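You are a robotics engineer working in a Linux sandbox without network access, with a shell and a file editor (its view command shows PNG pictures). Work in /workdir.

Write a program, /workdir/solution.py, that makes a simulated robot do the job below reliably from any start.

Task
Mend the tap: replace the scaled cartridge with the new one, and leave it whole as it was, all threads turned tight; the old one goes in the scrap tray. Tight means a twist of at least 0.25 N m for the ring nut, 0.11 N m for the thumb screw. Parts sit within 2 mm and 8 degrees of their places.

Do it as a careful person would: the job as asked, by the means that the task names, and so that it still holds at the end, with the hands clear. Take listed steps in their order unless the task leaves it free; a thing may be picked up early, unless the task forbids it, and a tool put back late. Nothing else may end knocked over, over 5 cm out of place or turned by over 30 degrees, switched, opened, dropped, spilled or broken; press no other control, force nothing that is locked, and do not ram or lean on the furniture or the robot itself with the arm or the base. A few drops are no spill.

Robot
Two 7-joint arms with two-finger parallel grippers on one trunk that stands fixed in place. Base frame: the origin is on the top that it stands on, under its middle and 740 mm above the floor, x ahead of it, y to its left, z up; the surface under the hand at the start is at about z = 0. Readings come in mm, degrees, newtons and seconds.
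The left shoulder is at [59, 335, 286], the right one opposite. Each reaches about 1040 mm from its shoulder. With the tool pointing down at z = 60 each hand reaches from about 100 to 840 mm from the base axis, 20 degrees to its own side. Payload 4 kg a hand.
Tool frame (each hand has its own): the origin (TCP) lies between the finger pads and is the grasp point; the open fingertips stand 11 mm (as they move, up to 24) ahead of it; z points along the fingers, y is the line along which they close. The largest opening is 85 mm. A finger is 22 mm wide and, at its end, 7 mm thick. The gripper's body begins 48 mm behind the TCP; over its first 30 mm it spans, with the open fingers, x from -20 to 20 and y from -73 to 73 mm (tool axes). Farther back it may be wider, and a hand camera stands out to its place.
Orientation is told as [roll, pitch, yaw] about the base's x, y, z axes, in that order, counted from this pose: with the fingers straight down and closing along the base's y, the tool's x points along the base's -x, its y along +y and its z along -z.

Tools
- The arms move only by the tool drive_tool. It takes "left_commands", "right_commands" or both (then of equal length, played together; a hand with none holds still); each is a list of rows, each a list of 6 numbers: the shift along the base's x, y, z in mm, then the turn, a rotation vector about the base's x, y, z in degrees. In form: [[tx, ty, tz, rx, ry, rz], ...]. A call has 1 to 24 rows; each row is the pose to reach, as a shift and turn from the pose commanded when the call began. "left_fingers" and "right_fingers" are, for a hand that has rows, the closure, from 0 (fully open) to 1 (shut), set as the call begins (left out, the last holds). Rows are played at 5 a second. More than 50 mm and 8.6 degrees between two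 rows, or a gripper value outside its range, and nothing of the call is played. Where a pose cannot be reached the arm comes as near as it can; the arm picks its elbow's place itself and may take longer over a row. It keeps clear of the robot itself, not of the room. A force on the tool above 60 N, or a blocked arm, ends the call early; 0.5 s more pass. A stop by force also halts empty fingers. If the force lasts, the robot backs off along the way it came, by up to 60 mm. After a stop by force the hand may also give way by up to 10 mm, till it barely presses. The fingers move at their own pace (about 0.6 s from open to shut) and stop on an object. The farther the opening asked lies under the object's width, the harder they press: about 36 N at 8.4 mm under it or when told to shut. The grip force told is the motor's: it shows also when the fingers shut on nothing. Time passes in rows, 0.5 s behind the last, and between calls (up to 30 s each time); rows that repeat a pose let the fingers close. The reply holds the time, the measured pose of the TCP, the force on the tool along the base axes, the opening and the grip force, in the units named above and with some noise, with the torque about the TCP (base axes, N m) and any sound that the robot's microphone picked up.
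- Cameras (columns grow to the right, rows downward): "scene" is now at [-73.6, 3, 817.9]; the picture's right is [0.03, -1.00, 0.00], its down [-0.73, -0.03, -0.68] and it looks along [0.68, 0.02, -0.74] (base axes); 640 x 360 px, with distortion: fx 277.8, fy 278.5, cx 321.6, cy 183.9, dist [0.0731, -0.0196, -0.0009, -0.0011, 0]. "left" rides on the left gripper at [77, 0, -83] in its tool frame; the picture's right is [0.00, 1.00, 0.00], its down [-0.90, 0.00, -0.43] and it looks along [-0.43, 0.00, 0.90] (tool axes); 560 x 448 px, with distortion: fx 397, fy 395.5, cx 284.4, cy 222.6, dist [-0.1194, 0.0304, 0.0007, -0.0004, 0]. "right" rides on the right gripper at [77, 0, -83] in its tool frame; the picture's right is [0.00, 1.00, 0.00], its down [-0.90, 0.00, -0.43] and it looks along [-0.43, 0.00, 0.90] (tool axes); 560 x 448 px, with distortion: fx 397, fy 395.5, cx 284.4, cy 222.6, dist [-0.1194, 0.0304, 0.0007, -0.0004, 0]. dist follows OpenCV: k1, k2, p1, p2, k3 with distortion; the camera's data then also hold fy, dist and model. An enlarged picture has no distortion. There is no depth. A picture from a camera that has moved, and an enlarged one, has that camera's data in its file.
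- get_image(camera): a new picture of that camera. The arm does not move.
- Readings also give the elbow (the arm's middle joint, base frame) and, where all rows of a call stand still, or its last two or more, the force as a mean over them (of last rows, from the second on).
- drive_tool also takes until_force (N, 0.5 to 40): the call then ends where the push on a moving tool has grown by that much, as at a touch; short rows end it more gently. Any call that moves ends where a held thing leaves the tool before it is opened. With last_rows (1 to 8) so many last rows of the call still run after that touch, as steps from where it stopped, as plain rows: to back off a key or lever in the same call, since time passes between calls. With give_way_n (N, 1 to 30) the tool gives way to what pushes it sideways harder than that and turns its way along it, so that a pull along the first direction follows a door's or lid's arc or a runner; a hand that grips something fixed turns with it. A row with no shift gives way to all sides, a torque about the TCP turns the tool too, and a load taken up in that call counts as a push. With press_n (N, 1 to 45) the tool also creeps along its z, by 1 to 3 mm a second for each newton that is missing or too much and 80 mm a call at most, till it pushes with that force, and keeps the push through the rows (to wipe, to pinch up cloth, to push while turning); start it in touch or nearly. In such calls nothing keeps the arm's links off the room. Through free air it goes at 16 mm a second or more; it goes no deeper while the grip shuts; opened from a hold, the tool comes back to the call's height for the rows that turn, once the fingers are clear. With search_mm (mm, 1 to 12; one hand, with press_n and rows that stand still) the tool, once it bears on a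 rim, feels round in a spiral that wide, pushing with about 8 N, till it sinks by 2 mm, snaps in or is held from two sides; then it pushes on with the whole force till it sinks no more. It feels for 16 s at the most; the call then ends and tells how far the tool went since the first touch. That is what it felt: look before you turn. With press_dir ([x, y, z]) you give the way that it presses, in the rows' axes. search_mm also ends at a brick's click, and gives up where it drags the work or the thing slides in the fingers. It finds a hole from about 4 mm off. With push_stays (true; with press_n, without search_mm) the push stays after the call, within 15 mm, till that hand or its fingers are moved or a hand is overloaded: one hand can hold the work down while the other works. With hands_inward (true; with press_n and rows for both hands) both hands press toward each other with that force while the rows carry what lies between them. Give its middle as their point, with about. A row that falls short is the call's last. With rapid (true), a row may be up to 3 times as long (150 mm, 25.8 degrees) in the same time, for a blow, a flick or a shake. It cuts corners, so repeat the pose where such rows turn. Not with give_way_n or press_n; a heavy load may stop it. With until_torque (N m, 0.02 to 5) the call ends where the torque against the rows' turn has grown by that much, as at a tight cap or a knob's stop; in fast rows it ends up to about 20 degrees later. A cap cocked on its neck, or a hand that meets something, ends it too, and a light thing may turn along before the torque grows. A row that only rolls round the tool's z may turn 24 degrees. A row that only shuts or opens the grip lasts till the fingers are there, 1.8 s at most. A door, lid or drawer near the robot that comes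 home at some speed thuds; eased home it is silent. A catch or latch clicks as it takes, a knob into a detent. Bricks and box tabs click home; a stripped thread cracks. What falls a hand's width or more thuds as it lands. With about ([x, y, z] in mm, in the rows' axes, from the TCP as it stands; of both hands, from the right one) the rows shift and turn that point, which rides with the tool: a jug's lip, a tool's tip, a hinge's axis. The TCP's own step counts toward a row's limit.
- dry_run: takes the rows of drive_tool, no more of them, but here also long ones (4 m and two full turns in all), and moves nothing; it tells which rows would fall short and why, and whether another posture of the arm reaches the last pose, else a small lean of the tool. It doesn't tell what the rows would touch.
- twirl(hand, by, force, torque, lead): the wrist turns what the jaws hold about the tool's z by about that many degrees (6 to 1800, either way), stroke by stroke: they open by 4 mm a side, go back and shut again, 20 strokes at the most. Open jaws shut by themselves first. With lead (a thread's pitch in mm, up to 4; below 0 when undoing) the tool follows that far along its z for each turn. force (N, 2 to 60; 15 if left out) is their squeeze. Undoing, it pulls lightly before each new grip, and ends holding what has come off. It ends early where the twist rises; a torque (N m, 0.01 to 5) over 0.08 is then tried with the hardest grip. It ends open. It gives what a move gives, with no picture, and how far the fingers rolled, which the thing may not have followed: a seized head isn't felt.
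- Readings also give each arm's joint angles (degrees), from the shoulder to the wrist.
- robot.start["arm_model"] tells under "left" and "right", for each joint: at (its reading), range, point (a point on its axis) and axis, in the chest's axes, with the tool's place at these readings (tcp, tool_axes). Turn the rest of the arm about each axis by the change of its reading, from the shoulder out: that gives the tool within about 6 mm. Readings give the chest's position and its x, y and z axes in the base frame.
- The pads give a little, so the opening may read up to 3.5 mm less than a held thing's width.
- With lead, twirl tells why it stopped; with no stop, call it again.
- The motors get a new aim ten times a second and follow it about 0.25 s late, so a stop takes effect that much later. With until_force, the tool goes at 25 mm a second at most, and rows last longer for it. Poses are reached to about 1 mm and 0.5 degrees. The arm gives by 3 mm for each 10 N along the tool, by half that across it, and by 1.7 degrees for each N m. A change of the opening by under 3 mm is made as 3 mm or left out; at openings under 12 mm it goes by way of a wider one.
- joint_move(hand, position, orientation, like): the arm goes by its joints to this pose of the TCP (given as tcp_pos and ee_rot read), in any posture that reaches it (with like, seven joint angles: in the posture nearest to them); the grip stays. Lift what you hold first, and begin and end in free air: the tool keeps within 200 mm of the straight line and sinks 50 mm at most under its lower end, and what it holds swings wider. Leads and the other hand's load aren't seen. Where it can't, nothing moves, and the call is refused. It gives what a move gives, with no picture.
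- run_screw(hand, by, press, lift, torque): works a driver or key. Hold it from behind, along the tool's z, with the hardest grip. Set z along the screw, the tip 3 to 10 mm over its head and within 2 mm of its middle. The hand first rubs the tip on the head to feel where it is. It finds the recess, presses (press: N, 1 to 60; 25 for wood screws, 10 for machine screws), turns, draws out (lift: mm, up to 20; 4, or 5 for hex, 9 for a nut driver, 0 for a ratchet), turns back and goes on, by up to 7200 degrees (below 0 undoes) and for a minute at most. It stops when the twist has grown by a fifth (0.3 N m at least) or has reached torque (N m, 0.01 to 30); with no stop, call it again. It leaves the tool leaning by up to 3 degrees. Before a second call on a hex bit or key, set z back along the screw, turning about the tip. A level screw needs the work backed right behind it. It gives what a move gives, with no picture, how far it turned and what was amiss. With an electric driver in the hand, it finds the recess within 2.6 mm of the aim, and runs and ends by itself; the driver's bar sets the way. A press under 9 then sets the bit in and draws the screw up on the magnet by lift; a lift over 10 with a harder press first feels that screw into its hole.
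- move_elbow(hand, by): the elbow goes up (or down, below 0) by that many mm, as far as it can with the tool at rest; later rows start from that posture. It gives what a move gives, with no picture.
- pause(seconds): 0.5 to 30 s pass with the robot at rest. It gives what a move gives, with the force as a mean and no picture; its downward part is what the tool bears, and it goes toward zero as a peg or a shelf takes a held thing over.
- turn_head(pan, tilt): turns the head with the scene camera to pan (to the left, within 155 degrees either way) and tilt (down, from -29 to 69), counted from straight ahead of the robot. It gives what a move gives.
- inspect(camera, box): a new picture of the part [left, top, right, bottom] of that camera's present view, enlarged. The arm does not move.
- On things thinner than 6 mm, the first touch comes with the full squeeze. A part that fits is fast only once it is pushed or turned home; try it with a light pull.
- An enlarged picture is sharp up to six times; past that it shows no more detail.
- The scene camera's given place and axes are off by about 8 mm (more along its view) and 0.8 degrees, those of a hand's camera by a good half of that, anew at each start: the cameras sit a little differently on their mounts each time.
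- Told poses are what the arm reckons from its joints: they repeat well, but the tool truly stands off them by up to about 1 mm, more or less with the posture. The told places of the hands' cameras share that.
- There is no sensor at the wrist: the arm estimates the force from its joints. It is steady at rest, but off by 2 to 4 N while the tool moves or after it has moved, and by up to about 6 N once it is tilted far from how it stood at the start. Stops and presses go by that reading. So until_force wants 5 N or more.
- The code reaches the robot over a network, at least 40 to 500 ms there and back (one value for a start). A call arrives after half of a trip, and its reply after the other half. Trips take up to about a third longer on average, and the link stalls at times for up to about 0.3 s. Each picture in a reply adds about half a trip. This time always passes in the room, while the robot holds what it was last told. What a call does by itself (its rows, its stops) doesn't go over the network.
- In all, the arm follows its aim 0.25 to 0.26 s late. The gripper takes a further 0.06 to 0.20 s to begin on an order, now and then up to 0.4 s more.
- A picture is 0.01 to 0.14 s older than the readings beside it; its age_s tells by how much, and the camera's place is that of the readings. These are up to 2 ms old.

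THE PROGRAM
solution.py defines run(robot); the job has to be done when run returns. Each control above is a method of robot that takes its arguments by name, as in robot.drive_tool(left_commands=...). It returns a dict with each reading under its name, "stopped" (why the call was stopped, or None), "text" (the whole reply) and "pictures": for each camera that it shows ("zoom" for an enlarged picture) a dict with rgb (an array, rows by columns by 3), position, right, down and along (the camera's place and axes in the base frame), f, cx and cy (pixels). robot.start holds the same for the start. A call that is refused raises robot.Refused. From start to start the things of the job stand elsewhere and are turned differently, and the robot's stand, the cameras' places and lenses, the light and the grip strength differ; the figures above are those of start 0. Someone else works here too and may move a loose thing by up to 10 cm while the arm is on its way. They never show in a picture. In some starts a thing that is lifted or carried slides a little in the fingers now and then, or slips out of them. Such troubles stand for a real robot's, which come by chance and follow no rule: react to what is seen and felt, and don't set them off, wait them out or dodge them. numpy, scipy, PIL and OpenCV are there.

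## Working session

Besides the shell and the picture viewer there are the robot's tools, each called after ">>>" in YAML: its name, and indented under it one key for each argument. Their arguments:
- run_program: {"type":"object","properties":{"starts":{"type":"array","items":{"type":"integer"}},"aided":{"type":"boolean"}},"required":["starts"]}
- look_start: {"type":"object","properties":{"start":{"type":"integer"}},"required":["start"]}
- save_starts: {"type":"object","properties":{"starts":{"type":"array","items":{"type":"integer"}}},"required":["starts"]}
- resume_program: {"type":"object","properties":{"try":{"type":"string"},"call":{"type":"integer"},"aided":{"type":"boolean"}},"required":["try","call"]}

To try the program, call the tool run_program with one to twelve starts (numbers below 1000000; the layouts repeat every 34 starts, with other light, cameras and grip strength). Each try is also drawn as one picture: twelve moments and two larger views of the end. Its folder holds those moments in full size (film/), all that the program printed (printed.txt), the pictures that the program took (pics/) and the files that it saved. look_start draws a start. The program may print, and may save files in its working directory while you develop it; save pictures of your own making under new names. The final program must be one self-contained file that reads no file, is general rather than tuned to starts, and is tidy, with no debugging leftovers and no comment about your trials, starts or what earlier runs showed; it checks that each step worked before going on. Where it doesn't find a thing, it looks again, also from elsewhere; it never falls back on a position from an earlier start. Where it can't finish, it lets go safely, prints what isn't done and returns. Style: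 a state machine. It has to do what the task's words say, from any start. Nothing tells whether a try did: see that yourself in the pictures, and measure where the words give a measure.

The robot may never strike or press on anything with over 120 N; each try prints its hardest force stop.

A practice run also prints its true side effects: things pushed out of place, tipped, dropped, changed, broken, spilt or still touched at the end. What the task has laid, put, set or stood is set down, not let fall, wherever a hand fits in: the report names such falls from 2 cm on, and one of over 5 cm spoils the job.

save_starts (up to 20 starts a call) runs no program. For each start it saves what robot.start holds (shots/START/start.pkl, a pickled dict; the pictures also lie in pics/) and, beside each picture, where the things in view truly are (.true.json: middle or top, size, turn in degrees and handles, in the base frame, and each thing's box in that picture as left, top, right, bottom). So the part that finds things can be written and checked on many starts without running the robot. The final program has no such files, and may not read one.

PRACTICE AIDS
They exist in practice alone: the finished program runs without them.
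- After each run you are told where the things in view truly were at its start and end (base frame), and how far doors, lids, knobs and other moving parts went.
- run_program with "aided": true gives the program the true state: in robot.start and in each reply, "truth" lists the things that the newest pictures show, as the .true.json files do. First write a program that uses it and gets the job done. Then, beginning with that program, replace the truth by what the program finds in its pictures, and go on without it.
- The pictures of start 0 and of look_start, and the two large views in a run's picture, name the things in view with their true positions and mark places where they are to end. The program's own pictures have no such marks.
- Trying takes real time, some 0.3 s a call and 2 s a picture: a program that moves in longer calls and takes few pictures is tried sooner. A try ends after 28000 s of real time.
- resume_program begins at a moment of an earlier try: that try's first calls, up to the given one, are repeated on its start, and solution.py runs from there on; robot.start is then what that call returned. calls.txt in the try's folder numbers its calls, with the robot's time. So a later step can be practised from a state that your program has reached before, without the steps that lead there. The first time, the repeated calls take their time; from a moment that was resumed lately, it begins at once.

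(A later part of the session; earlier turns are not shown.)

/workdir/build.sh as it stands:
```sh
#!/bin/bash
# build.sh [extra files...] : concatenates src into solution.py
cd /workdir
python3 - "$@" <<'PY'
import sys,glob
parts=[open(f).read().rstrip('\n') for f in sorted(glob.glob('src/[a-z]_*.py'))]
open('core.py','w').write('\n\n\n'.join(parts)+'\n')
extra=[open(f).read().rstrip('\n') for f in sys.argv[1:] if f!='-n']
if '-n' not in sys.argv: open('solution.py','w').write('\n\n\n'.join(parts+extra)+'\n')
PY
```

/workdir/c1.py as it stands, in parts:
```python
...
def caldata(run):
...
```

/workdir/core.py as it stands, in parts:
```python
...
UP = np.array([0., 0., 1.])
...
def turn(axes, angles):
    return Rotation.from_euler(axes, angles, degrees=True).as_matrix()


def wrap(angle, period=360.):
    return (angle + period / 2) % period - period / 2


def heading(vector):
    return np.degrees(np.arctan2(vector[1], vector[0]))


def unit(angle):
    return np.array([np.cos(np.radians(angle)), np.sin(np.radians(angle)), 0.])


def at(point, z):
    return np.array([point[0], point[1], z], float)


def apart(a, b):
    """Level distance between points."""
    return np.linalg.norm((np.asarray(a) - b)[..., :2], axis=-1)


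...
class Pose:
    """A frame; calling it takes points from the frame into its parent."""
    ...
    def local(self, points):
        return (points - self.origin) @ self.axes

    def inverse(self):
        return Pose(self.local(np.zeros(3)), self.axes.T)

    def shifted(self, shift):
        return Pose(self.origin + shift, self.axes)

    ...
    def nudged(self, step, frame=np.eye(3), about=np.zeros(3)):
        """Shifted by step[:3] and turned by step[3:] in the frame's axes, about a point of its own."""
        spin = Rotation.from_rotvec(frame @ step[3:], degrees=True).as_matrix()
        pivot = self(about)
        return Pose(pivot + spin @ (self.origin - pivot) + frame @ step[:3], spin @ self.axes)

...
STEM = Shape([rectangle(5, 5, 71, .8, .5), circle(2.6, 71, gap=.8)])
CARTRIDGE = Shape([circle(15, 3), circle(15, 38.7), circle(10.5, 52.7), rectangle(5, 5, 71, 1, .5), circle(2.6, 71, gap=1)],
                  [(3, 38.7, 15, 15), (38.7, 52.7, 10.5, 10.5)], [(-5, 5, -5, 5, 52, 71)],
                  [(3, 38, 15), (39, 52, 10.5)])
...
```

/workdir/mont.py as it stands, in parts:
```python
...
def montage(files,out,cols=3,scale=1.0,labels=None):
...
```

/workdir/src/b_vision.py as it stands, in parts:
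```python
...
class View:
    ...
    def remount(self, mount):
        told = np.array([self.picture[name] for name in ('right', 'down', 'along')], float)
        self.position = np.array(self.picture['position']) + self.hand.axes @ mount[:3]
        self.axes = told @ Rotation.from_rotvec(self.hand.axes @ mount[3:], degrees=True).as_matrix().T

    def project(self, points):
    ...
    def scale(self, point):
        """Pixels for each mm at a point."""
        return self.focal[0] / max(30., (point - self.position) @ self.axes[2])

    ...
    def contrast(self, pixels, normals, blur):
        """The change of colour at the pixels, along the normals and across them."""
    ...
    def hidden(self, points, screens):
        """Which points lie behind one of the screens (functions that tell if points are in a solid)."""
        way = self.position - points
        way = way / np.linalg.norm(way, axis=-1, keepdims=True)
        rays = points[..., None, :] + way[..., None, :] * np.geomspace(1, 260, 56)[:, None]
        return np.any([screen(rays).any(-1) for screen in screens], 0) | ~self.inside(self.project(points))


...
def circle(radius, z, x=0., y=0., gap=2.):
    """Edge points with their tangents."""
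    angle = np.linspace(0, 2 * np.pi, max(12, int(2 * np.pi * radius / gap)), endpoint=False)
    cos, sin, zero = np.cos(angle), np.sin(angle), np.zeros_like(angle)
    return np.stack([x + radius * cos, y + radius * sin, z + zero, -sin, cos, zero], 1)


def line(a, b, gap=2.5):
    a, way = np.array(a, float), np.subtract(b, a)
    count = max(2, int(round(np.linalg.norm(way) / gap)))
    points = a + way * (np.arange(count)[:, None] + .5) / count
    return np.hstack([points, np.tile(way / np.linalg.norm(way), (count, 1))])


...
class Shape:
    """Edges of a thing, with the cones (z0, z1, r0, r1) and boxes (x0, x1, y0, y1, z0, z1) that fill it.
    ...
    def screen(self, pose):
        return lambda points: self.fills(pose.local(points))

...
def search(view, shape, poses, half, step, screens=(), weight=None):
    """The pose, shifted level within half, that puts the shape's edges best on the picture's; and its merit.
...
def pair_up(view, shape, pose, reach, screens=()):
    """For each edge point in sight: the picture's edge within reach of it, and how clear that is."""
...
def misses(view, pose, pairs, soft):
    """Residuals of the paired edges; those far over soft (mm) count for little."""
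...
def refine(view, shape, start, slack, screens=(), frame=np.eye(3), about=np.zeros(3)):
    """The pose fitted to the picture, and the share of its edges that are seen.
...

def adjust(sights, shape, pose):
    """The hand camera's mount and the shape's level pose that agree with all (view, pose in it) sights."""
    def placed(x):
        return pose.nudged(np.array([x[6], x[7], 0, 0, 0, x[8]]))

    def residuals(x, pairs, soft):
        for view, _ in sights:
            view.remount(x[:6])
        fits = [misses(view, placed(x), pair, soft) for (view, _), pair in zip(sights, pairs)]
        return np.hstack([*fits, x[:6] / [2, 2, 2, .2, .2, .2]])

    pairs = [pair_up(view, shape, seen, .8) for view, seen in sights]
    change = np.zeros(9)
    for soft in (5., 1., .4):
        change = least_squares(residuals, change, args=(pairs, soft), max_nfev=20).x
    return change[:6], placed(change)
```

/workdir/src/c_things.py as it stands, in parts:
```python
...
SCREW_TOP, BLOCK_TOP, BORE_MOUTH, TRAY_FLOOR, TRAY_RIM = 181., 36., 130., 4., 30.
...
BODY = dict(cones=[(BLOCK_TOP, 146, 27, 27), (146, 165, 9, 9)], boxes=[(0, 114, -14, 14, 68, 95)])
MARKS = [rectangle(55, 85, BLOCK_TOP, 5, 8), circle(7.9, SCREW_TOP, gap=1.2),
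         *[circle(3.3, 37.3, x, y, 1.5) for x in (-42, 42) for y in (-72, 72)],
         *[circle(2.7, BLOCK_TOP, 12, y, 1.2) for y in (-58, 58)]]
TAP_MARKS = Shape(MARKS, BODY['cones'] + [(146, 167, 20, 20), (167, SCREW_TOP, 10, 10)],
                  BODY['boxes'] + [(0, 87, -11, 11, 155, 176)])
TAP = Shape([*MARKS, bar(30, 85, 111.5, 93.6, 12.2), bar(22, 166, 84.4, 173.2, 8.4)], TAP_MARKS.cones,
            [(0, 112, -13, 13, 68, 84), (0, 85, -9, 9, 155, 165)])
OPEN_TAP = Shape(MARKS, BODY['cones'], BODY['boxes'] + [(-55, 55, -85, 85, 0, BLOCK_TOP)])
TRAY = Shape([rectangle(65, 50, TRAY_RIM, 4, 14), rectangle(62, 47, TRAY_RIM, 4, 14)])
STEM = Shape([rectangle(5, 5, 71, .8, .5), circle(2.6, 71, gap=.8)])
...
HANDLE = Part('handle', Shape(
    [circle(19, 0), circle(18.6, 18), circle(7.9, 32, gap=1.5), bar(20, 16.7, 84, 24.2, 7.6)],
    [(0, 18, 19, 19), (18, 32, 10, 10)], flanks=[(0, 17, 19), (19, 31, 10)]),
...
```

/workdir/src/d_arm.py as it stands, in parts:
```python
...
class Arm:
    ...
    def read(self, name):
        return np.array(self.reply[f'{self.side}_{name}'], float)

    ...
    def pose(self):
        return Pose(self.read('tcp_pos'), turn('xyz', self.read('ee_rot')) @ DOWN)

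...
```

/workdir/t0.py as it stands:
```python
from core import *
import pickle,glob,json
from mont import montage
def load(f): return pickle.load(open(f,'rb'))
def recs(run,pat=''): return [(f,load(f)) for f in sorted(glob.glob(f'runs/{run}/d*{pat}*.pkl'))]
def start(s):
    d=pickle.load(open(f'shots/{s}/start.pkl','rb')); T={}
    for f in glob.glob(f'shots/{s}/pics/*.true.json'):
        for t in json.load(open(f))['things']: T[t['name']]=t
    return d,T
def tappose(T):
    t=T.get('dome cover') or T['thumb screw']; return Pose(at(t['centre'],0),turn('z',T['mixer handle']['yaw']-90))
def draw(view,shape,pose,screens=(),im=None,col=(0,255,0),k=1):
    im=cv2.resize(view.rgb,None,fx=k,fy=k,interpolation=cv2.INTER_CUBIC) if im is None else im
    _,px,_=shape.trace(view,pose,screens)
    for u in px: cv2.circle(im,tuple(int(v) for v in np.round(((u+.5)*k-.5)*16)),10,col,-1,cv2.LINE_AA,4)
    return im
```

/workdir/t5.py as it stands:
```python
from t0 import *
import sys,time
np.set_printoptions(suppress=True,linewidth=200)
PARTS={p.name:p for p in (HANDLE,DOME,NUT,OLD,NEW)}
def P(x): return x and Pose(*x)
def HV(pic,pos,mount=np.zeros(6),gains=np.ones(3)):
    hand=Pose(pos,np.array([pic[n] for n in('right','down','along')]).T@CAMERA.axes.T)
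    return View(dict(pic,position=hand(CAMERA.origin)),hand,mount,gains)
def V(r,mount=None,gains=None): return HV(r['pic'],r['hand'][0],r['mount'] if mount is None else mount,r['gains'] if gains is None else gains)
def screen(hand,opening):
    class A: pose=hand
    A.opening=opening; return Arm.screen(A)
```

View /workdir/runs/023_start0/film.png

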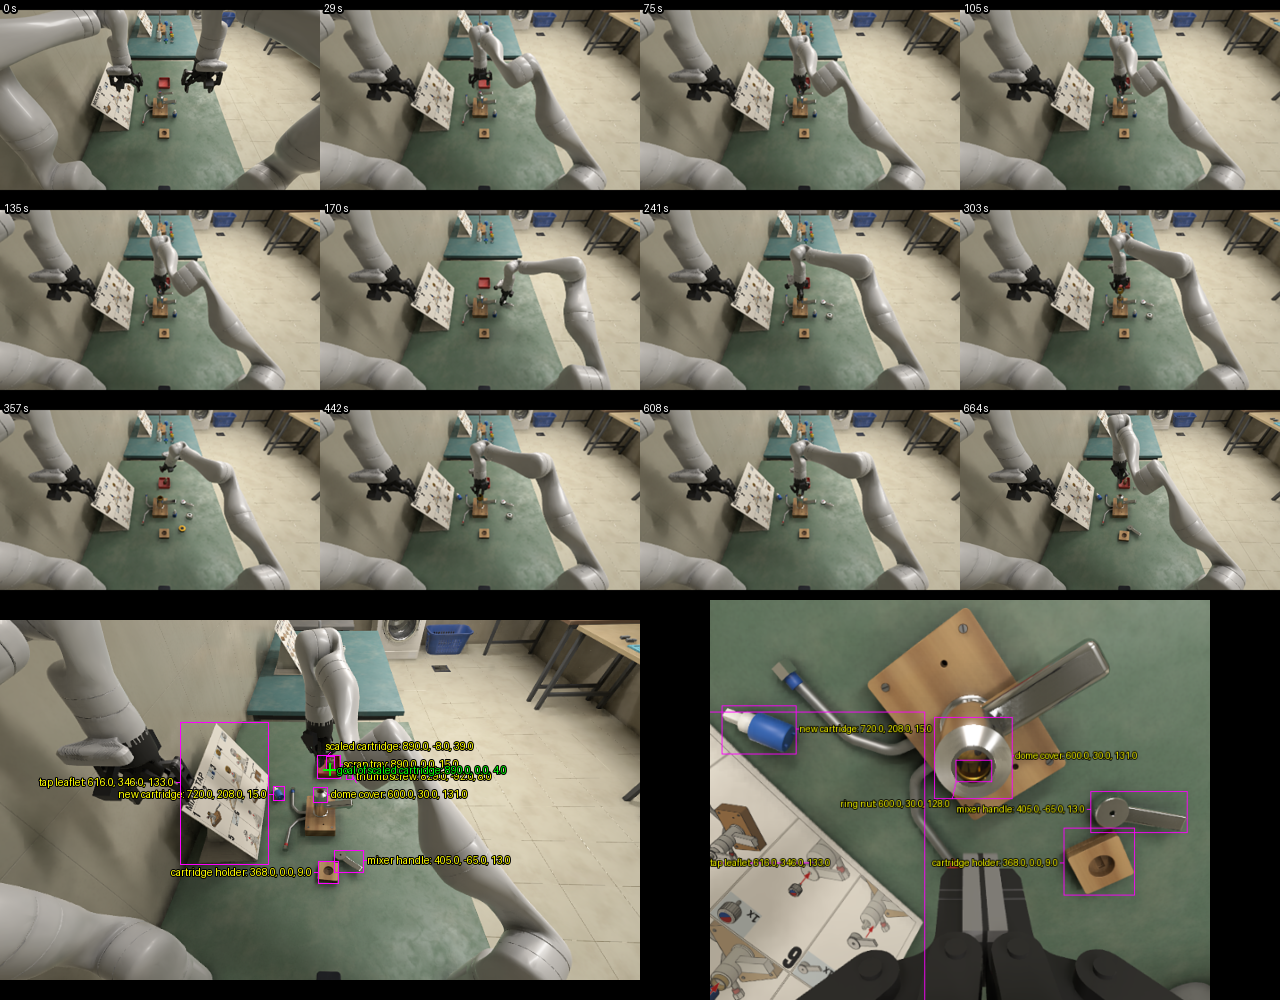

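```bash
cd /workdir && python3 - <<'E'
import re
def sub(f,a,b):
    s=open(f).read(); assert s.count(a)==1,(f,a,s.count(a)); open(f,'w').write(s.replace(a,b))
sub('src/c_things.py','circle(7.9, SCREW_TOP, gap=1.2)','circle(6.9, SCREW_TOP, gap=1.1)')
sub('src/c_things.py','circle(3.3, 37.3, x, y, 1.5)','circle(3.3, 37.5, x, y, 1.5)')
sub('src/c_things.py','circle(7.9, 32, gap=1.5)','circle(6.9, 32, gap=1.3)')
sub('src/c_things.py','TRAY = Shape(','''# The pads of the open fingers, in the tool's frame.
PADS = Shape([line((x0, side * y0, z0), (x1, side * y1, z1), 1.4) for side in (-1, 1) for x0, y0, z0, x1, y1, z1 in (
    (11, 44.43, 7, 11, 44.43, -25), (11, 49.59, 7, 11, 49.59, -25), (11, 44, 7.78, 11, 49.5, 7.78),
    (-11, 42.95, 6, -11, 42.95, -15), (5, 42.95, 11.28, -5, 42.95, 11.28))])
TRAY = Shape(''')
s=open('src/b_vision.py').read()
s=s[:s.index('def adjust(')]+'''def adjust(sights, shape, pose, riders=()):
    """The hand camera's mount and the shape's level pose that agree with all sights: (view, paired edges).

    riders are sights of what is fixed to the hand.
    """
    def placed(x):
        return pose.nudged(np.array([x[6], x[7], 0, 0, 0, x[8]]))

    def residuals(x, soft):
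        for view, _ in sights:
            view.remount(x[:6])
        return np.hstack([*(misses(view, placed(x), pairs, soft) for view, pairs in sights),
                          *(misses(view, view.hand, pairs, soft) for view, pairs in riders),
                          x[:6] / [2, 2, 2, .2, .2, .2]])

    change = np.zeros(9)
    for soft in (5., 1., .4):
        change = least_squares(residuals, change, args=(soft,), max_nfev=20).x
    return change[:6], placed(change)
'''
s=s.replace('def adjust(sights, shape, pose, riders=())','def adjust(sights, pose, riders=())').replace("and the shape's level pose that agree","and a thing's level pose that agree")
open('src/b_vision.py','w').write(s)
E
./build.sh -n
cat > c2.py <<'E'
from t5 import *
from c1 import caldata
M=load('my/mounts.pkl')
for run in M:
    views,tap=caldata(run); sights=[]; t0=time.time()
    for v,full in views:
        sc=[screen(v.hand,85)]
        seen,_=search(v,TAP,[tap],10,1,sc); seen,sh=refine(v,TAP_MARKS,seen,[3,3,3,1,1,2],sc); sights.append((v,pair_up(v,TAP_MARKS,seen,.8,sc)))
    m,t=adjust(sights,Pose(at(tap.origin,0),tap.axes)); R=[]; S=[]
    for v,full in views:
        if full:
            p,sh=refine(v,PADS,search(v,PADS,[v.hand],3,.25)[0],[1,1,1,0,0,0]); R.append((v,pair_up(v,PADS,p,.8))); S.append(round(sh,2))
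    m2,t2=adjust(sights,t,R)
    print(run,m.round(2),m2.round(2),(m2-M[run][0]).round(2),t2.origin.round(2),round(t2.yaw,2),S,round(time.time()-t0,1))
E
python3 c2.py
```

```text
023_start0 [ 0.61 -4.68  5.72  0.16 -0.    0.13] [ 0.59 -4.76  5.76  0.16 -0.    0.1 ] [-0.03 -0.08 -0.25 -0.02  0.01 -0.02] [600.95  29.76   0.  ] -90.2 [np.float64(0.95), np.float64(0.96), np.float64(0.96), np.float64(0.94), np.float64(0.88), np.float64(0.92)] 1.8
023_start2 [ 1.72 -1.2  -3.9   0.26  0.22  0.46] [ 1.91 -1.27 -3.94  0.25  0.19  0.45] [-0.02 -0.   -0.02 -0.    0.01  0.  ] [380.1  249.71   0.  ] 179.93 [np.float64(0.92), np.float64(0.87), np.float64(0.93), np.float64(0.92), np.float64(0.92), np.float64(0.86)] 1.5
023_start26 [ 1.03 -2.91 -0.63 -0.02  0.08  0.08] [ 0.81 -2.73 -0.57  0.02  0.12  0.06] [ 0.    0.03 -0.04  0.    0.    0.02] [ 380.69 -250.06    0.  ] -179.99 [np.float64(0.93), np.float64(0.93), np.float64(0.89), np.float64(0.9), np.float64(0.94), np.float64(0.92)] 1.4
017_start3 [ 0.65  0.17 -4.56 -0.11 -0.25  0.05] [ 0.92  0.24 -4.41 -0.11 -0.31  0.11] [-0.05  0.15 -0.11 -0.    0.    0.09] [598.97  30.15   0.  ] -89.91 [np.float64(0.93), np.float64(0.93), np.float64(0.85), np.float64(0.93)] 1.1
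017_start12 [-0.27 -0.26 -1.66 -0.34 -0.38  0.02] [-0.08  0.29 -1.82 -0.32 -0.41  0.39] [-0.   -0.15  0.05 -0.01 -0.   -0.08] [500.    29.62   0.  ] -89.81 [np.float64(0.93), np.float64(0.92), np.float64(0.91), np.float64(0.93)] 1.1
017_start26 [ 0.84 -2.56 -0.63  0.03  0.12  0.08] [ 0.78 -2.63 -0.6   0.01  0.13  0.11] [-0.02  0.02  0.01 -0.    0.01  0.01] [ 380.69 -250.      0.  ] 179.93 [np.float64(0.93), np.float64(0.93), np.float64(0.91), np.float64(0.93)] 1.0
017_start2 [ 1.74 -2.02 -4.04  0.24  0.25  0.02] [ 1.86 -1.67 -4.06  0.25  0.23  0.23] [-0.01 -0.36  0.03 -0.03  0.01 -0.17] [380.22 249.79   0.  ] -179.87 [np.float64(0.92), np.float64(0.93), np.float64(0.88), np.float64(0.89)] 1.2
```

```bash
cd /workdir && cat > c3.py <<'E'
from t5 import *
M=load('my/mounts.pkl')
for run in ('023_start0','023_start2','023_start26'):
    for f,r in recs(run):
        if r['state']!='calibrate': print(f[5:],r['kind'],r['cam'],r['state'],r['part'],round(r['width']),np.round(r['hand'][0]))
E
python3 c3.py; cat mont.py
```

```text
023_start0/d013.pkl inspect right park the handle handle 38 [ 661. -151.  236.]
023_start0/d014.pkl inspect right park the handle None 62 [ 662. -151.   71.]
023_start0/d015.pkl inspect right park the dome cover dome cover 50 [ 521. -183.  236.]
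023_start0/d016.pkl inspect right park the dome cover None 74 [ 522. -183.   73.]
023_start0/d017.pkl inspect right park the ring nut ring nut 44 [ 420. -121.  235.]
023_start0/d018.pkl inspect right park the ring nut None 68 [ 422. -121.   66.]
023_start0/d019.pkl get_image scene scrap the scaled cartridge scaled cartridge 21 [593.  23. 209.]
023_start0/d020.pkl get_image right scrap the scaled cartridge scaled cartridge 21 [865.  -9. 235.]
023_start0/d021.pkl inspect right scrap the scaled cartridge scaled cartridge 21 [866. -11. 235.]
023_start0/d022.pkl inspect right scrap the scaled cartridge None 45 [868. -11. 169.]
023_start0/d023.pkl get_image right fetch the new cartridge None 85 [563. -57. 236.]
023_start0/d024.pkl inspect right fetch the new cartridge None 85 [563. -57. 236.]
023_start0/d025.pkl inspect right fetch the new cartridge None 45 [532. -75. 111.]
023_start0/d026.pkl inspect right fetch the new cartridge None 45 [532. -74.  65.]
023_start0/d027.pkl inspect right put on the new cartridge new cartridge 21 [601.  30. 236.]
023_start0/d028.pkl get_image right fetch the ring nut None 85 [ 451. -104.  232.]
023_start0/d029.pkl inspect right fetch the ring nut None 85 [ 451. -104.  232.]
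023_start0/d030.pkl inspect right fetch the ring nut None 68 [ 423. -120.   70.]
023_start0/d031.pkl inspect right fetch the ring nut None 68 [ 422. -120.   24.]
023_start0/d032.pkl inspect right put on the ring nut ring nut 44 [601.  29. 235.]
023_start0/d033.pkl get_image right fetch the dome cover None 85 [ 560. -172.  235.]
023_start0/d034.pkl inspect right fetch the dome cover None 85 [ 560. -172.  235.]
023_start0/d035.pkl inspect right fetch the dome cover None 75 [ 527. -180.   70.]
023_start0/d036.pkl inspect right fetch the dome cover None 75 [ 525. -181.   24.]
023_start0/d037.pkl inspect right put on the dome cover dome cover 51 [602.  30. 236.]
023_start0/d038.pkl inspect right push home the dome cover None 60 [601.  29. 212.]
023_start0/d039.pkl get_image right fetch the handle None 85 [ 694. -140.  235.]
023_start0/d040.pkl inspect right fetch the handle None 85 [ 694. -140.  235.]
023_start0/d041.pkl inspect right fetch the handle None 62 [ 662. -148.   71.]
023_start0/d042.pkl inspect right fetch the handle None 62 [ 661. -150.   25.]
023_start0/d043.pkl inspect right put on the handle handle 38 [600.  30. 236.]
023_start0/d044.pkl get_image right tighten the thumb screw None 0 [601.  30. 280.]
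023_start0/d045.pkl get_image scene tighten the thumb screw None 0 [601.  30. 280.]
023_start2/d013.pkl inspect left park the handle handle 38 [261. 115. 236.]
023_start2/d014.pkl inspect left park the handle None 62 [263. 114.  74.]
023_start2/d015.pkl inspect left park the dome cover dome cover 50 [216.   9. 236.]
023_start2/d016.pkl inspect left park the dome cover None 74 [216.   9.  70.]
023_start2/d017.pkl inspect left park the ring nut ring nut 44 [ 96.  39. 236.]
023_start2/d018.pkl inspect left park the ring nut None 68 [95. 39. 68.]
023_start2/d019.pkl get_image scene scrap the scaled cartridge scaled cartridge 21 [380. 250. 207.]
023_start2/d020.pkl get_image left scrap the scaled cartridge scaled cartridge 21 [352. -39. 236.]
023_start2/d021.pkl inspect left scrap the scaled cartridge scaled cartridge 21 [351. -39. 237.]
023_start2/d022.pkl inspect left scrap the scaled cartridge None 45 [351. -42. 171.]
023_start2/d023.pkl get_image left fetch the new cartridge None 85 [266. 344. 236.]
023_start2/d024.pkl inspect left fetch the new cartridge None 85 [266. 344. 236.]
023_start2/d025.pkl inspect left fetch the new cartridge None 45 [235. 344. 113.]
023_start2/d026.pkl inspect left fetch the new cartridge None 45 [237. 345.  67.]
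023_start2/d027.pkl inspect left put on the new cartridge new cartridge 21 [385. 251. 236.]
023_start2/d028.pkl get_image left fetch the ring nut None 85 [ 93.   7. 236.]
023_start2/d029.pkl inspect left fetch the ring nut None 85 [ 93.   7. 236.]
023_start2/d030.pkl inspect left fetch the ring nut None 68 [92. 42. 72.]
023_start2/d031.pkl inspect left fetch the ring nut None 68 [93. 42. 26.]
023_start2/d032.pkl inspect left put on the ring nut ring nut 44 [379. 250. 236.]
023_start2/d033.pkl get_image left fetch the dome cover None 85 [265.  36. 279.]
023_start2/d034.pkl get_image scene fetch the dome cover None 85 [265.  36. 279.]
023_start26/d013.pkl inspect right park the handle handle 38 [ 261. -115.  236.]
023_start26/d014.pkl inspect right park the handle None 62 [ 264. -116.   74.]
023_start26/d015.pkl inspect right park the dome cover dome cover 50 [231.  -9. 236.]
023_start26/d016.pkl inspect right park the dome cover None 74 [232. -11.  71.]
023_start26/d017.pkl inspect right park the ring nut ring nut 44 [110. -40. 236.]
023_start26/d018.pkl inspect right park the ring nut None 68 [112. -40.  67.]
023_start26/d019.pkl get_image scene scrap the scaled cartridge scaled cartridge 21 [ 381. -250.  206.]
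023_start26/d020.pkl get_image right scrap the scaled cartridge scaled cartridge 21 [ 348. -541.  236.]
023_start26/d021.pkl inspect right scrap the scaled cartridge scaled cartridge 21 [ 353. -540.  235.]
023_start26/d022.pkl inspect right scrap the scaled cartridge None 44 [ 354. -543.  170.]
023_start26/d023.pkl get_image right fetch the new cartridge None 85 [ 305. -196.  236.]
023_start26/d024.pkl inspect right fetch the new cartridge None 85 [ 305. -196.  236.]
023_start26/d025.pkl inspect right fetch the new cartridge None 45 [ 274. -212.  112.]
023_start26/d026.pkl inspect right fetch the new cartridge None 45 [ 273. -212.   66.]
023_start26/d027.pkl inspect right put on the new cartridge new cartridge 21 [ 381. -248.  236.]
023_start26/d028.pkl get_image right push home the new cartridge None 4 [ 380. -250.  280.]
023_start26/d029.pkl get_image scene push home the new cartridge None 4 [ 380. -250.  280.]
import sys, numpy as np
from PIL import Image, ImageDraw
def montage(files,out,cols=3,scale=1.0,labels=None):
    ims=[f if isinstance(f,Image.Image) else (Image.fromarray(f) if isinstance(f,np.ndarray) else Image.open(f).convert('RGB')) for f in files]
    ims=[i.resize((int(i.width*scale),int(i.height*scale)),Image.LANCZOS) if scale!=1 else i for i in ims]
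    w=max(i.width for i in ims);h=max(i.height for i in ims)
    rows=(len(ims)+cols-1)//cols
    M=Image.new('RGB',(w*cols,h*rows))
    for k,i in enumerate(ims):
        M.paste(i,((k%cols)*w,(k//cols)*h))
        l=labels[k] if labels else (str(files[k])[-28:] if isinstance(files[k],str) else str(k))
        ImageDraw.Draw(M).text(((k%cols)*w+3,(k//cols)*h+3),l,fill=(255,255,0))
    M.save(out)
if __name__=='__main__':
    montage(sys.argv[4:],sys.argv[1],int(sys.argv[2]),float(sys.argv[3]))
```

```bash
cd /workdir && cat > c4.py <<'E'
from t5 import *
M=load('my/mounts.pkl'); ims=[]
for run in ('023_start0','023_start2','023_start26'):
    R={int(f[-7:-4]):r for f,r in recs(run)}; m=M[run][0]
    t=R[25]['truth']['new cartridge']; pose=Pose(at(t['centre'],0),turn('z',t['yaw']))
    for k in (25,26):
        r=R[k]; v=V(r,m); sc=[screen(v.hand,r['width'])]
        p,sh=refine(v,CARTRIDGE,pose,[2,2,0,0,0,3],sc); print(run,k,(p.origin-pose.origin).round(2),round(wrap(p.yaw-pose.yaw),1),round(sh,2))
        ims.append(draw(v,CARTRIDGE,p,sc,k=1))
    held=v.hand.inverse()@p; held=held.shifted([0,-held(41*UP)[1],0])
    r=R[27]; v=V(r,m); sc=[screen(v.hand,r['width'])]; e=v.hand@held
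    p,sh=refine(v,CARTRIDGE,e,[1.5,.3,1.5,.3,3,2],sc,v.hand.axes,47*UP); print('   held',(v.hand.axes.T@(p.origin-e.origin)).round(2),Rotation.from_matrix(v.hand.axes.T@p.axes@e.axes.T@v.hand.axes).as_rotvec(degrees=True).round(1),round(sh,2))
    ims.append(draw(v,CARTRIDGE,e,sc,k=1))
print(ims[0].shape)
montage(ims,'my/m.png',3,1)
E
python3 c4.py
```

```text
023_start0 25 [ 0.94 -0.41  0.  ] 0.1 0.72
023_start0 26 [ 0.75 -0.58  0.  ] 0.8 0.66
   held [-1.42  0.26  1.97] [0.  0.7 0.3] 0.71
023_start2 25 [ 0.09 -0.48  0.  ] -0.4 0.63
023_start2 26 [ 0.9  -0.47  0.  ] -2.3 0.55
   held [-2.16  0.38  2.22] [-0.4  0.4 -0.3] 0.79
023_start26 25 [0.38 0.08 0.  ] -0.2 0.6
023_start26 26 [ 0.27 -0.05  0.  ] 0.0 0.59
   held [-1.17  0.56  1.41] [-0.6  0.2  1.5] 0.65
(445, 560, 3)
```

View /workdir/my/m.png

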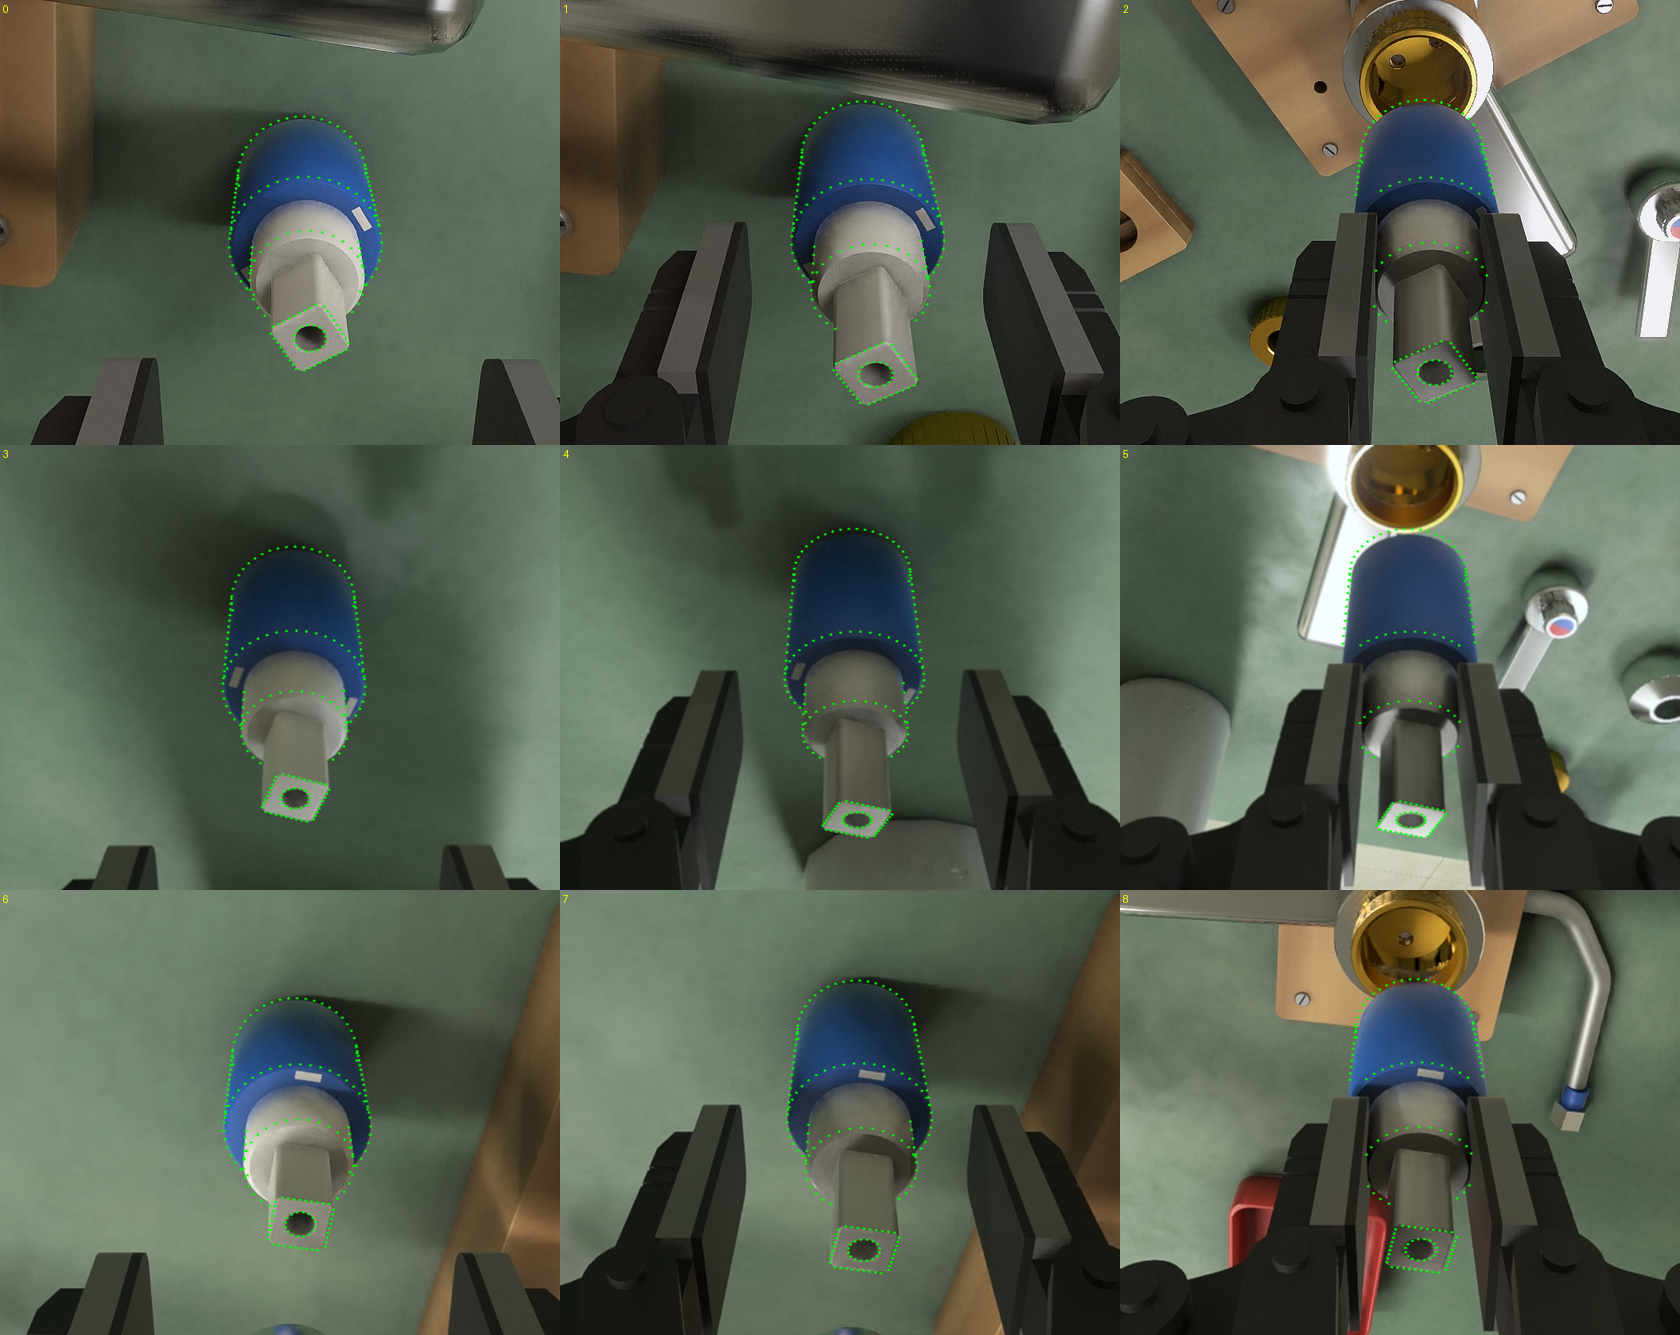

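```bash
cd /workdir && cat > c5.py <<'E'
from t5 import *
import matplotlib; matplotlib.use('Agg'); import matplotlib.pyplot as plt
def scan(items,rs,zs,shape,out):
    H=np.zeros((len(zs),len(rs))); N=H.copy(); F=np.zeros_like(H); NF=F.copy()
    for v,pose,sc in items:
        eye=pose.local(v.position); a=np.radians(heading(eye)+np.linspace(-75,75,31)); s=v.scale(pose(UP*zs.mean()))
        Z,R,A=np.meshgrid(zs,rs,a,indexing='ij'); p=np.stack([R*np.cos(A),R*np.sin(A),Z],-1); t=np.stack([-np.sin(A),np.cos(A),0*A],-1)
        px=v.project(pose(p)); al=v.project(pose(p+t))-px; n=al[...,::-1]*[1,-1]/np.linalg.norm(al,axis=-1,keepdims=True)
        ok=~v.hidden(pose(p[::6,::6]),sc); ok=np.repeat(np.repeat(ok,6,0),6,1)[:len(zs),:len(rs)]
        al,ac=v.contrast(px,n,.15*s); m=(al-ac)/(al+ac+10); H+=(m*ok).sum(-1); N+=ok.sum(-1)
    H/=N+1
    from scipy.ndimage import maximum_filter
    pk=np.argwhere((H==maximum_filter(H,9))&(H>.2)); print([(round(rs[j],1),round(zs[i],1),round(H[i,j],2)) for i,j in pk])
    plt.figure(figsize=(6,12)); plt.imshow(H,origin='lower',extent=[rs[0],rs[-1],zs[0],zs[-1]],aspect='equal'); plt.colorbar(); plt.savefig(out,bbox_inches='tight'); plt.close()
if __name__=='__main__':
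  M=load('my/mounts.pkl'); items=[]
  for run in ('023_start0','023_start2','023_start26'):
    R={int(f[-7:-4]):r for f,r in recs(run)}; m=M[run][0]
    t=R[25]['truth']['new cartridge']; pose=Pose(at(t['centre'],0),turn('z',t['yaw']))
    for k in (24,25,26):
        r=R[k]; v=V(r,m); sc=[screen(v.hand,r['width'])]
        p,sh=refine(v,STEM,search(v,STEM,[pose],2,.25)[0],[2,2,0,0,0,3],sc); print(run,k,(p.origin-pose.origin).round(2),round(wrap(p.yaw-pose.yaw),1),round(sh,2)); items.append((v,p,sc))
  scan(items,np.arange(4,18,.2),np.arange(-2,74,.2),CARTRIDGE,'my/m.png')
E
python3 c5.py
```

```text
Traceback (most recent call last):
  File "/workdir/c5.py", line 2, in <module>
    import matplotlib; matplotlib.use('Agg'); import matplotlib.pyplot as plt
    ^^^^^^^^^^^^^^^^^
ModuleNotFoundError: No module named 'matplotlib'
```

View /workdir/my/m.png

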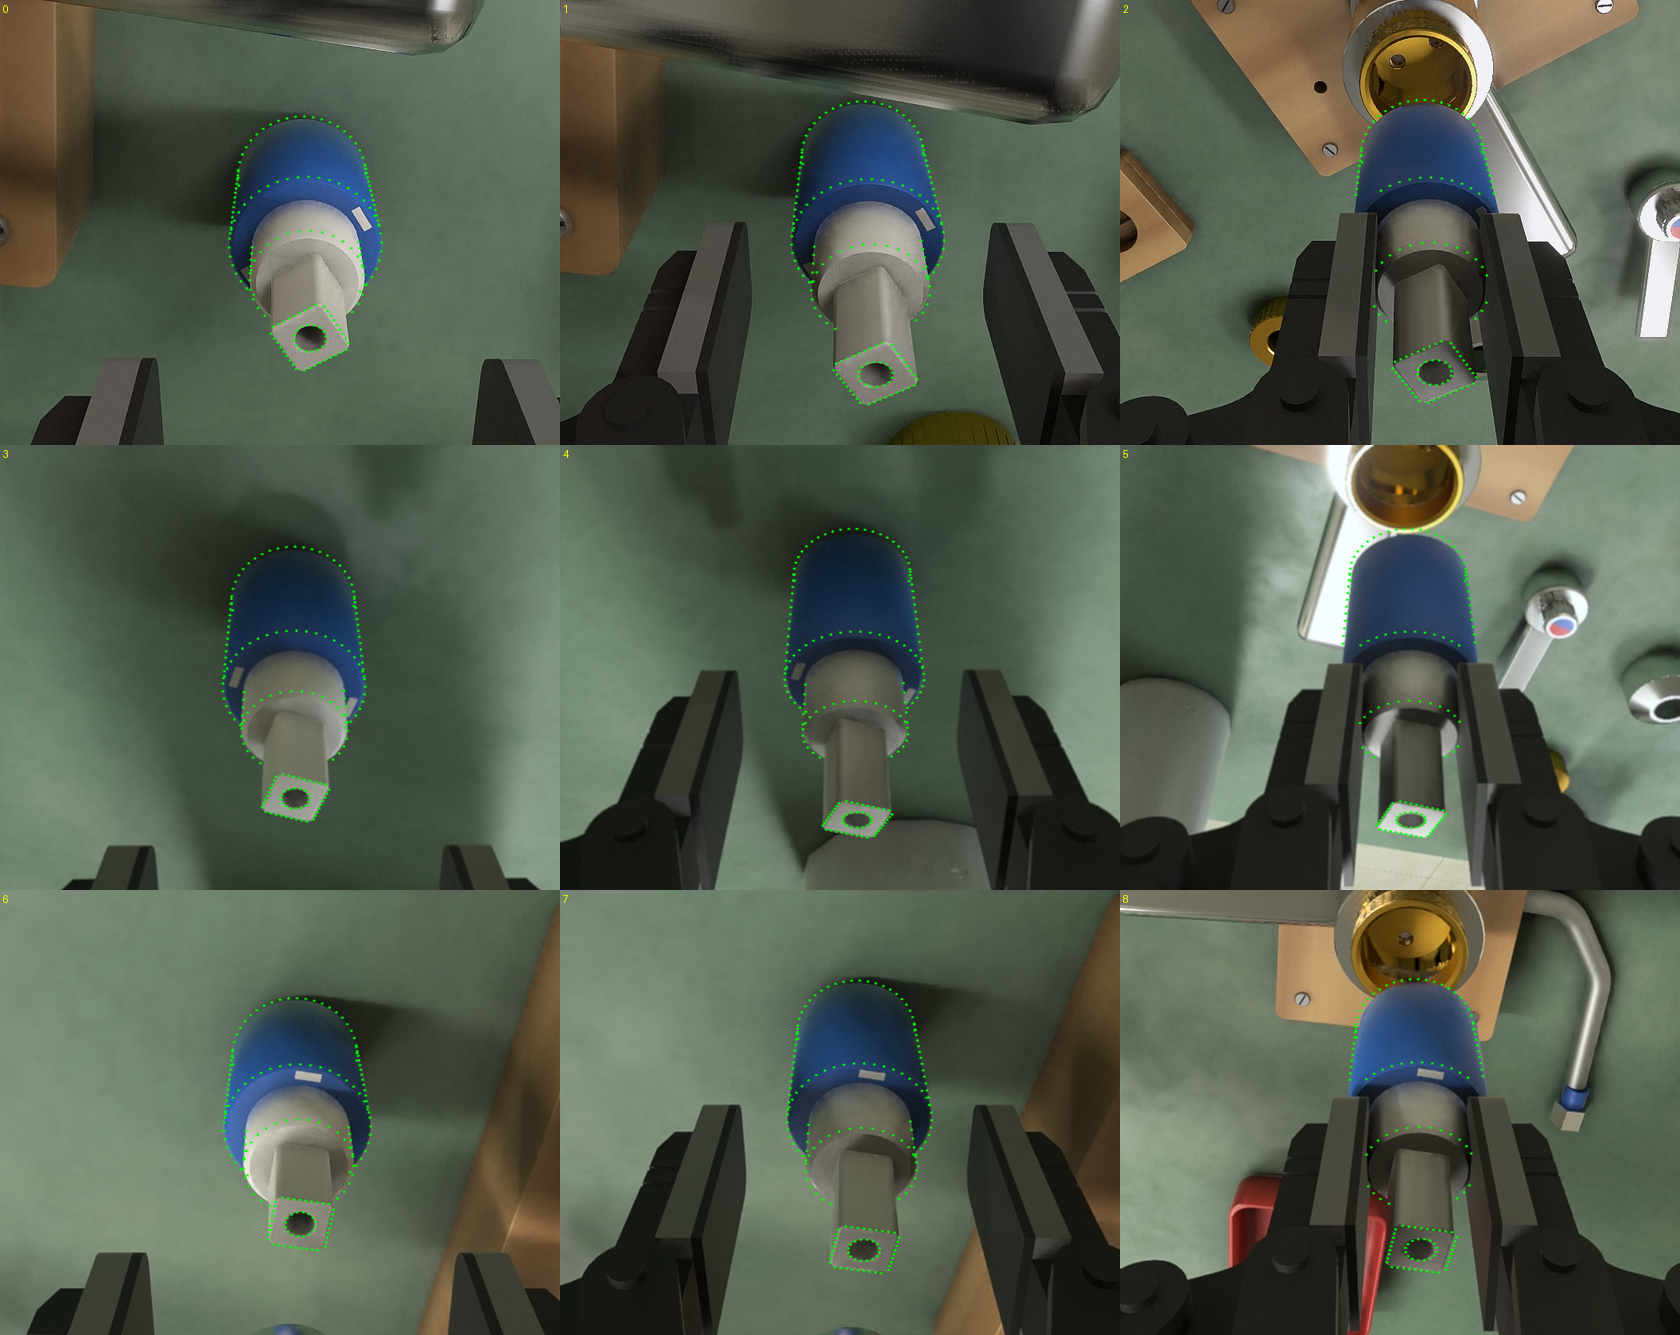

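```bash
cd /workdir && sed -i '/matplotlib/d; /plt\.figure/d' c5.py && sed -i 's/print(\[(round(rs\[j\],1),round(zs\[i\],1),round(H\[i,j\],2)) for i,j in pk\])/print([(float(round(rs[j],1)),float(round(zs[i],1)),float(round(H[i,j],2))) for i,j in pk])/; s/(H>.2)/(H>.25)/; s/np.linspace(-75,75,31)/np.linspace(-95,95,39)/' c5.py && python3 c5.py
```

```text
023_start0 24 [ 1.08 -0.48  0.  ] -0.8 0.92
023_start0 25 [ 1.03 -0.55  0.  ] 0.3 0.77
023_start0 26 [ 0.86 -0.7   0.  ] 0.4 0.77
023_start2 24 [-0.15 -0.23  0.  ] -1.1 0.95
023_start2 25 [ 0.09 -0.44  0.  ] -0.6 0.91
023_start2 26 [ 0.85 -0.4   0.  ] -0.9 0.93
023_start26 24 [0.25 0.03 0.  ] -0.2 0.98
023_start26 25 [0.04 0.06 0.  ] 0.7 0.71
023_start26 26 [ 0.08 -0.07  0.  ] -1.0 0.71
[(15.0, 4.8, 0.49), (15.0, 36.4, 0.26), (10.6, 39.4, 0.64), (14.4, 39.8, 0.4), (9.4, 53.4, 0.34), (5.0, 70.8, 0.27)]
```

```bash
cd /workdir && cat > c6.py <<'E'
from t5 import *
def ring(r,z,n): 
    a=np.linspace(0,2*np.pi,n,endpoint=False); return np.stack([r*np.cos(a),r*np.sin(a),z+0*a,-np.sin(a),np.cos(a),0*a],1)
def seg(a,b,n):
    a=np.array(a,float);w=np.array(b,float)-a; return np.hstack([a+w*(np.arange(n)[:,None]+.5)/n,np.tile(w/np.linalg.norm(w),(n,1))])
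def flank(v,pose,z0,z1,r,n,r1=None):
    eye=pose.local(v.position); side=np.degrees(np.arccos(min(1,r/apart(eye,0))))
    return np.vstack([seg(at(r*unit(heading(eye)+s*side),z0),at((r1 or r)*unit(heading(eye)+s*side),z1),n) for s in(-1,1)])
def bundle(items,build,g0,solid,names,reaches=(1.5,1,.7,.5,.5),prior=1.):
    """items: [view,pose,screens,slack,frame,about]"""
    g=np.array(g0,float); n=len(g); X=[np.zeros(np.count_nonzero(it[3])) for it in items]
    def pose(i,x): it=items[i]; return it[1].nudged(np.diag(it[3])[:,np.nonzero(it[3])[0]]@x,it[4],it[5]) if len(x) else it[1]
    cut=np.cumsum([n]+[len(x) for x in X]); x=np.r_[g,np.zeros(cut[-1]-n)]
    for reach in reaches:
        Ms=[]
        for i,it in enumerate(items):
            p=pose(i,x[cut[i]:cut[i+1]]); F=build(x[:n],it[0],p); E=np.vstack(F); lab=np.concatenate([[k]*len(f) for k,f in enumerate(F)])
            S=Shape([E],*solid(x[:n])); m=pair_up(it[0],S,p,reach,it[2]); idx=np.array([np.argmin(np.linalg.norm(E[:,:3]-q,axis=1)) for q in m[0]],int); Ms.append((idx,m,lab))
        def res(x):
            out=[(x[:n]-g0)/prior*.3,x[n:]]
            for i,it in enumerate(items):
                p=pose(i,x[cut[i]:cut[i+1]]); idx,m,_=Ms[i]; out.append(misses(it[0],p,(np.vstack(build(x[:n],it[0],p))[idx,:3],*m[1:]),reach/2))
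            return np.hstack(out)
        x=least_squares(res,x,max_nfev=8).x
    print({k:float(round(v,2)) for k,v in zip(names.split(),x[:n])})
    L=np.concatenate([lab[idx] for idx,m,lab in Ms]); C=np.concatenate([m[3] for idx,m,lab in Ms]); print('clear',[(k,int((L==k).sum()),float(round(C[L==k].mean(),2))) for k in range(L.max()+1) if (L==k).any()])
    return x[:n],[pose(i,x[cut[i]:cut[i+1]]) for i in range(len(items))]
def square(h,z,n=8): return np.vstack([seg((.5-h,s*h,z),(h-.5,s*h,z),n) for s in(-1,1)]+[seg((s*h,.5-h,z),(s*h,h-.5,z),n) for s in(-1,1)])
if __name__=='__main__':
  M=load('my/mounts.pkl'); items=[]
  for run in ('023_start0','023_start2','023_start26'):
    R={int(f[-7:-4]):r for f,r in recs(run)}; m=M[run][0]
    t=R[25]['truth']['new cartridge']; pose=Pose(at(t['centre'],0),turn('z',t['yaw']))
    for k in (24,25,26):
        r=R[k]; v=V(r,m); sc=[screen(v.hand,r['width'])]
        p,sh=refine(v,STEM,search(v,STEM,[pose],2,.25)[0],[2,2,0,0,0,3],sc); items.append([v,p,sc,np.array([1,1,0,0,0,2.]),np.eye(3),np.zeros(3)])
  def build(g,v,p): return [ring(g[0],g[1],48),ring(g[2],g[3],48),ring(g[4],g[5],36),ring(g[6],g[7],36),square(g[8],g[9]),ring(g[10],g[9],16),flank(v,p,6,38,g[11],12),flank(v,p,41,52,g[12],5)]
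  solid=lambda g:([(5,39.5,15,15),(39.5,53,10.5,10.5)],[(-5,5,-5,5,52,g[9])])
  g,ps=bundle(items,build,[15,4.8,14.4,39.8,10.5,39.5,9.8,53.4,5,71,2.6,15,10.5],solid,'rb zb rs zs rc zc rt zt h zh rh R Rc')
  for it,p in zip(items,ps): print((p.origin-it[1].origin).round(2),round(wrap(p.yaw-it[1].yaw),1))
  montage([draw(it[0],Shape(build(g,it[0],p),*solid(g)),p,it[2],k=2)[150:850,380:850] for it,p in list(zip(items,ps))[2::3]],'my/m.png',3,1)
E
python3 c6.py
```

```text
{'rb': 15.09, 'zb': 4.85, 'rs': 14.45, 'zs': 39.61, 'rc': 10.63, 'zc': 39.37, 'rt': 9.38, 'zt': 53.2, 'h': 4.89, 'zh': 70.92, 'rh': 2.43, 'R': 14.98, 'Rc': 10.57}
clear [(0, 237, 0.67), (1, 327, 0.57), (2, 191, 0.86), (3, 250, 0.51), (4, 288, 0.82), (5, 144, 0.96), (6, 216, 0.81), (7, 90, 0.82)]
[-0.17  0.08  0.  ] 0.7
[-0.22  0.12  0.  ] -0.2
[-0.17  0.11  0.  ] 0.3
[-0.03  0.02  0.  ] 0.5
[-0.09 -0.05  0.  ] 0.3
[-0.25 -0.06  0.  ] 0.4
[ 0.02 -0.03  0.  ] 0.3
[0.34 0.08 0.  ] 0.6
[0.17 0.06 0.  ] 0.3
```

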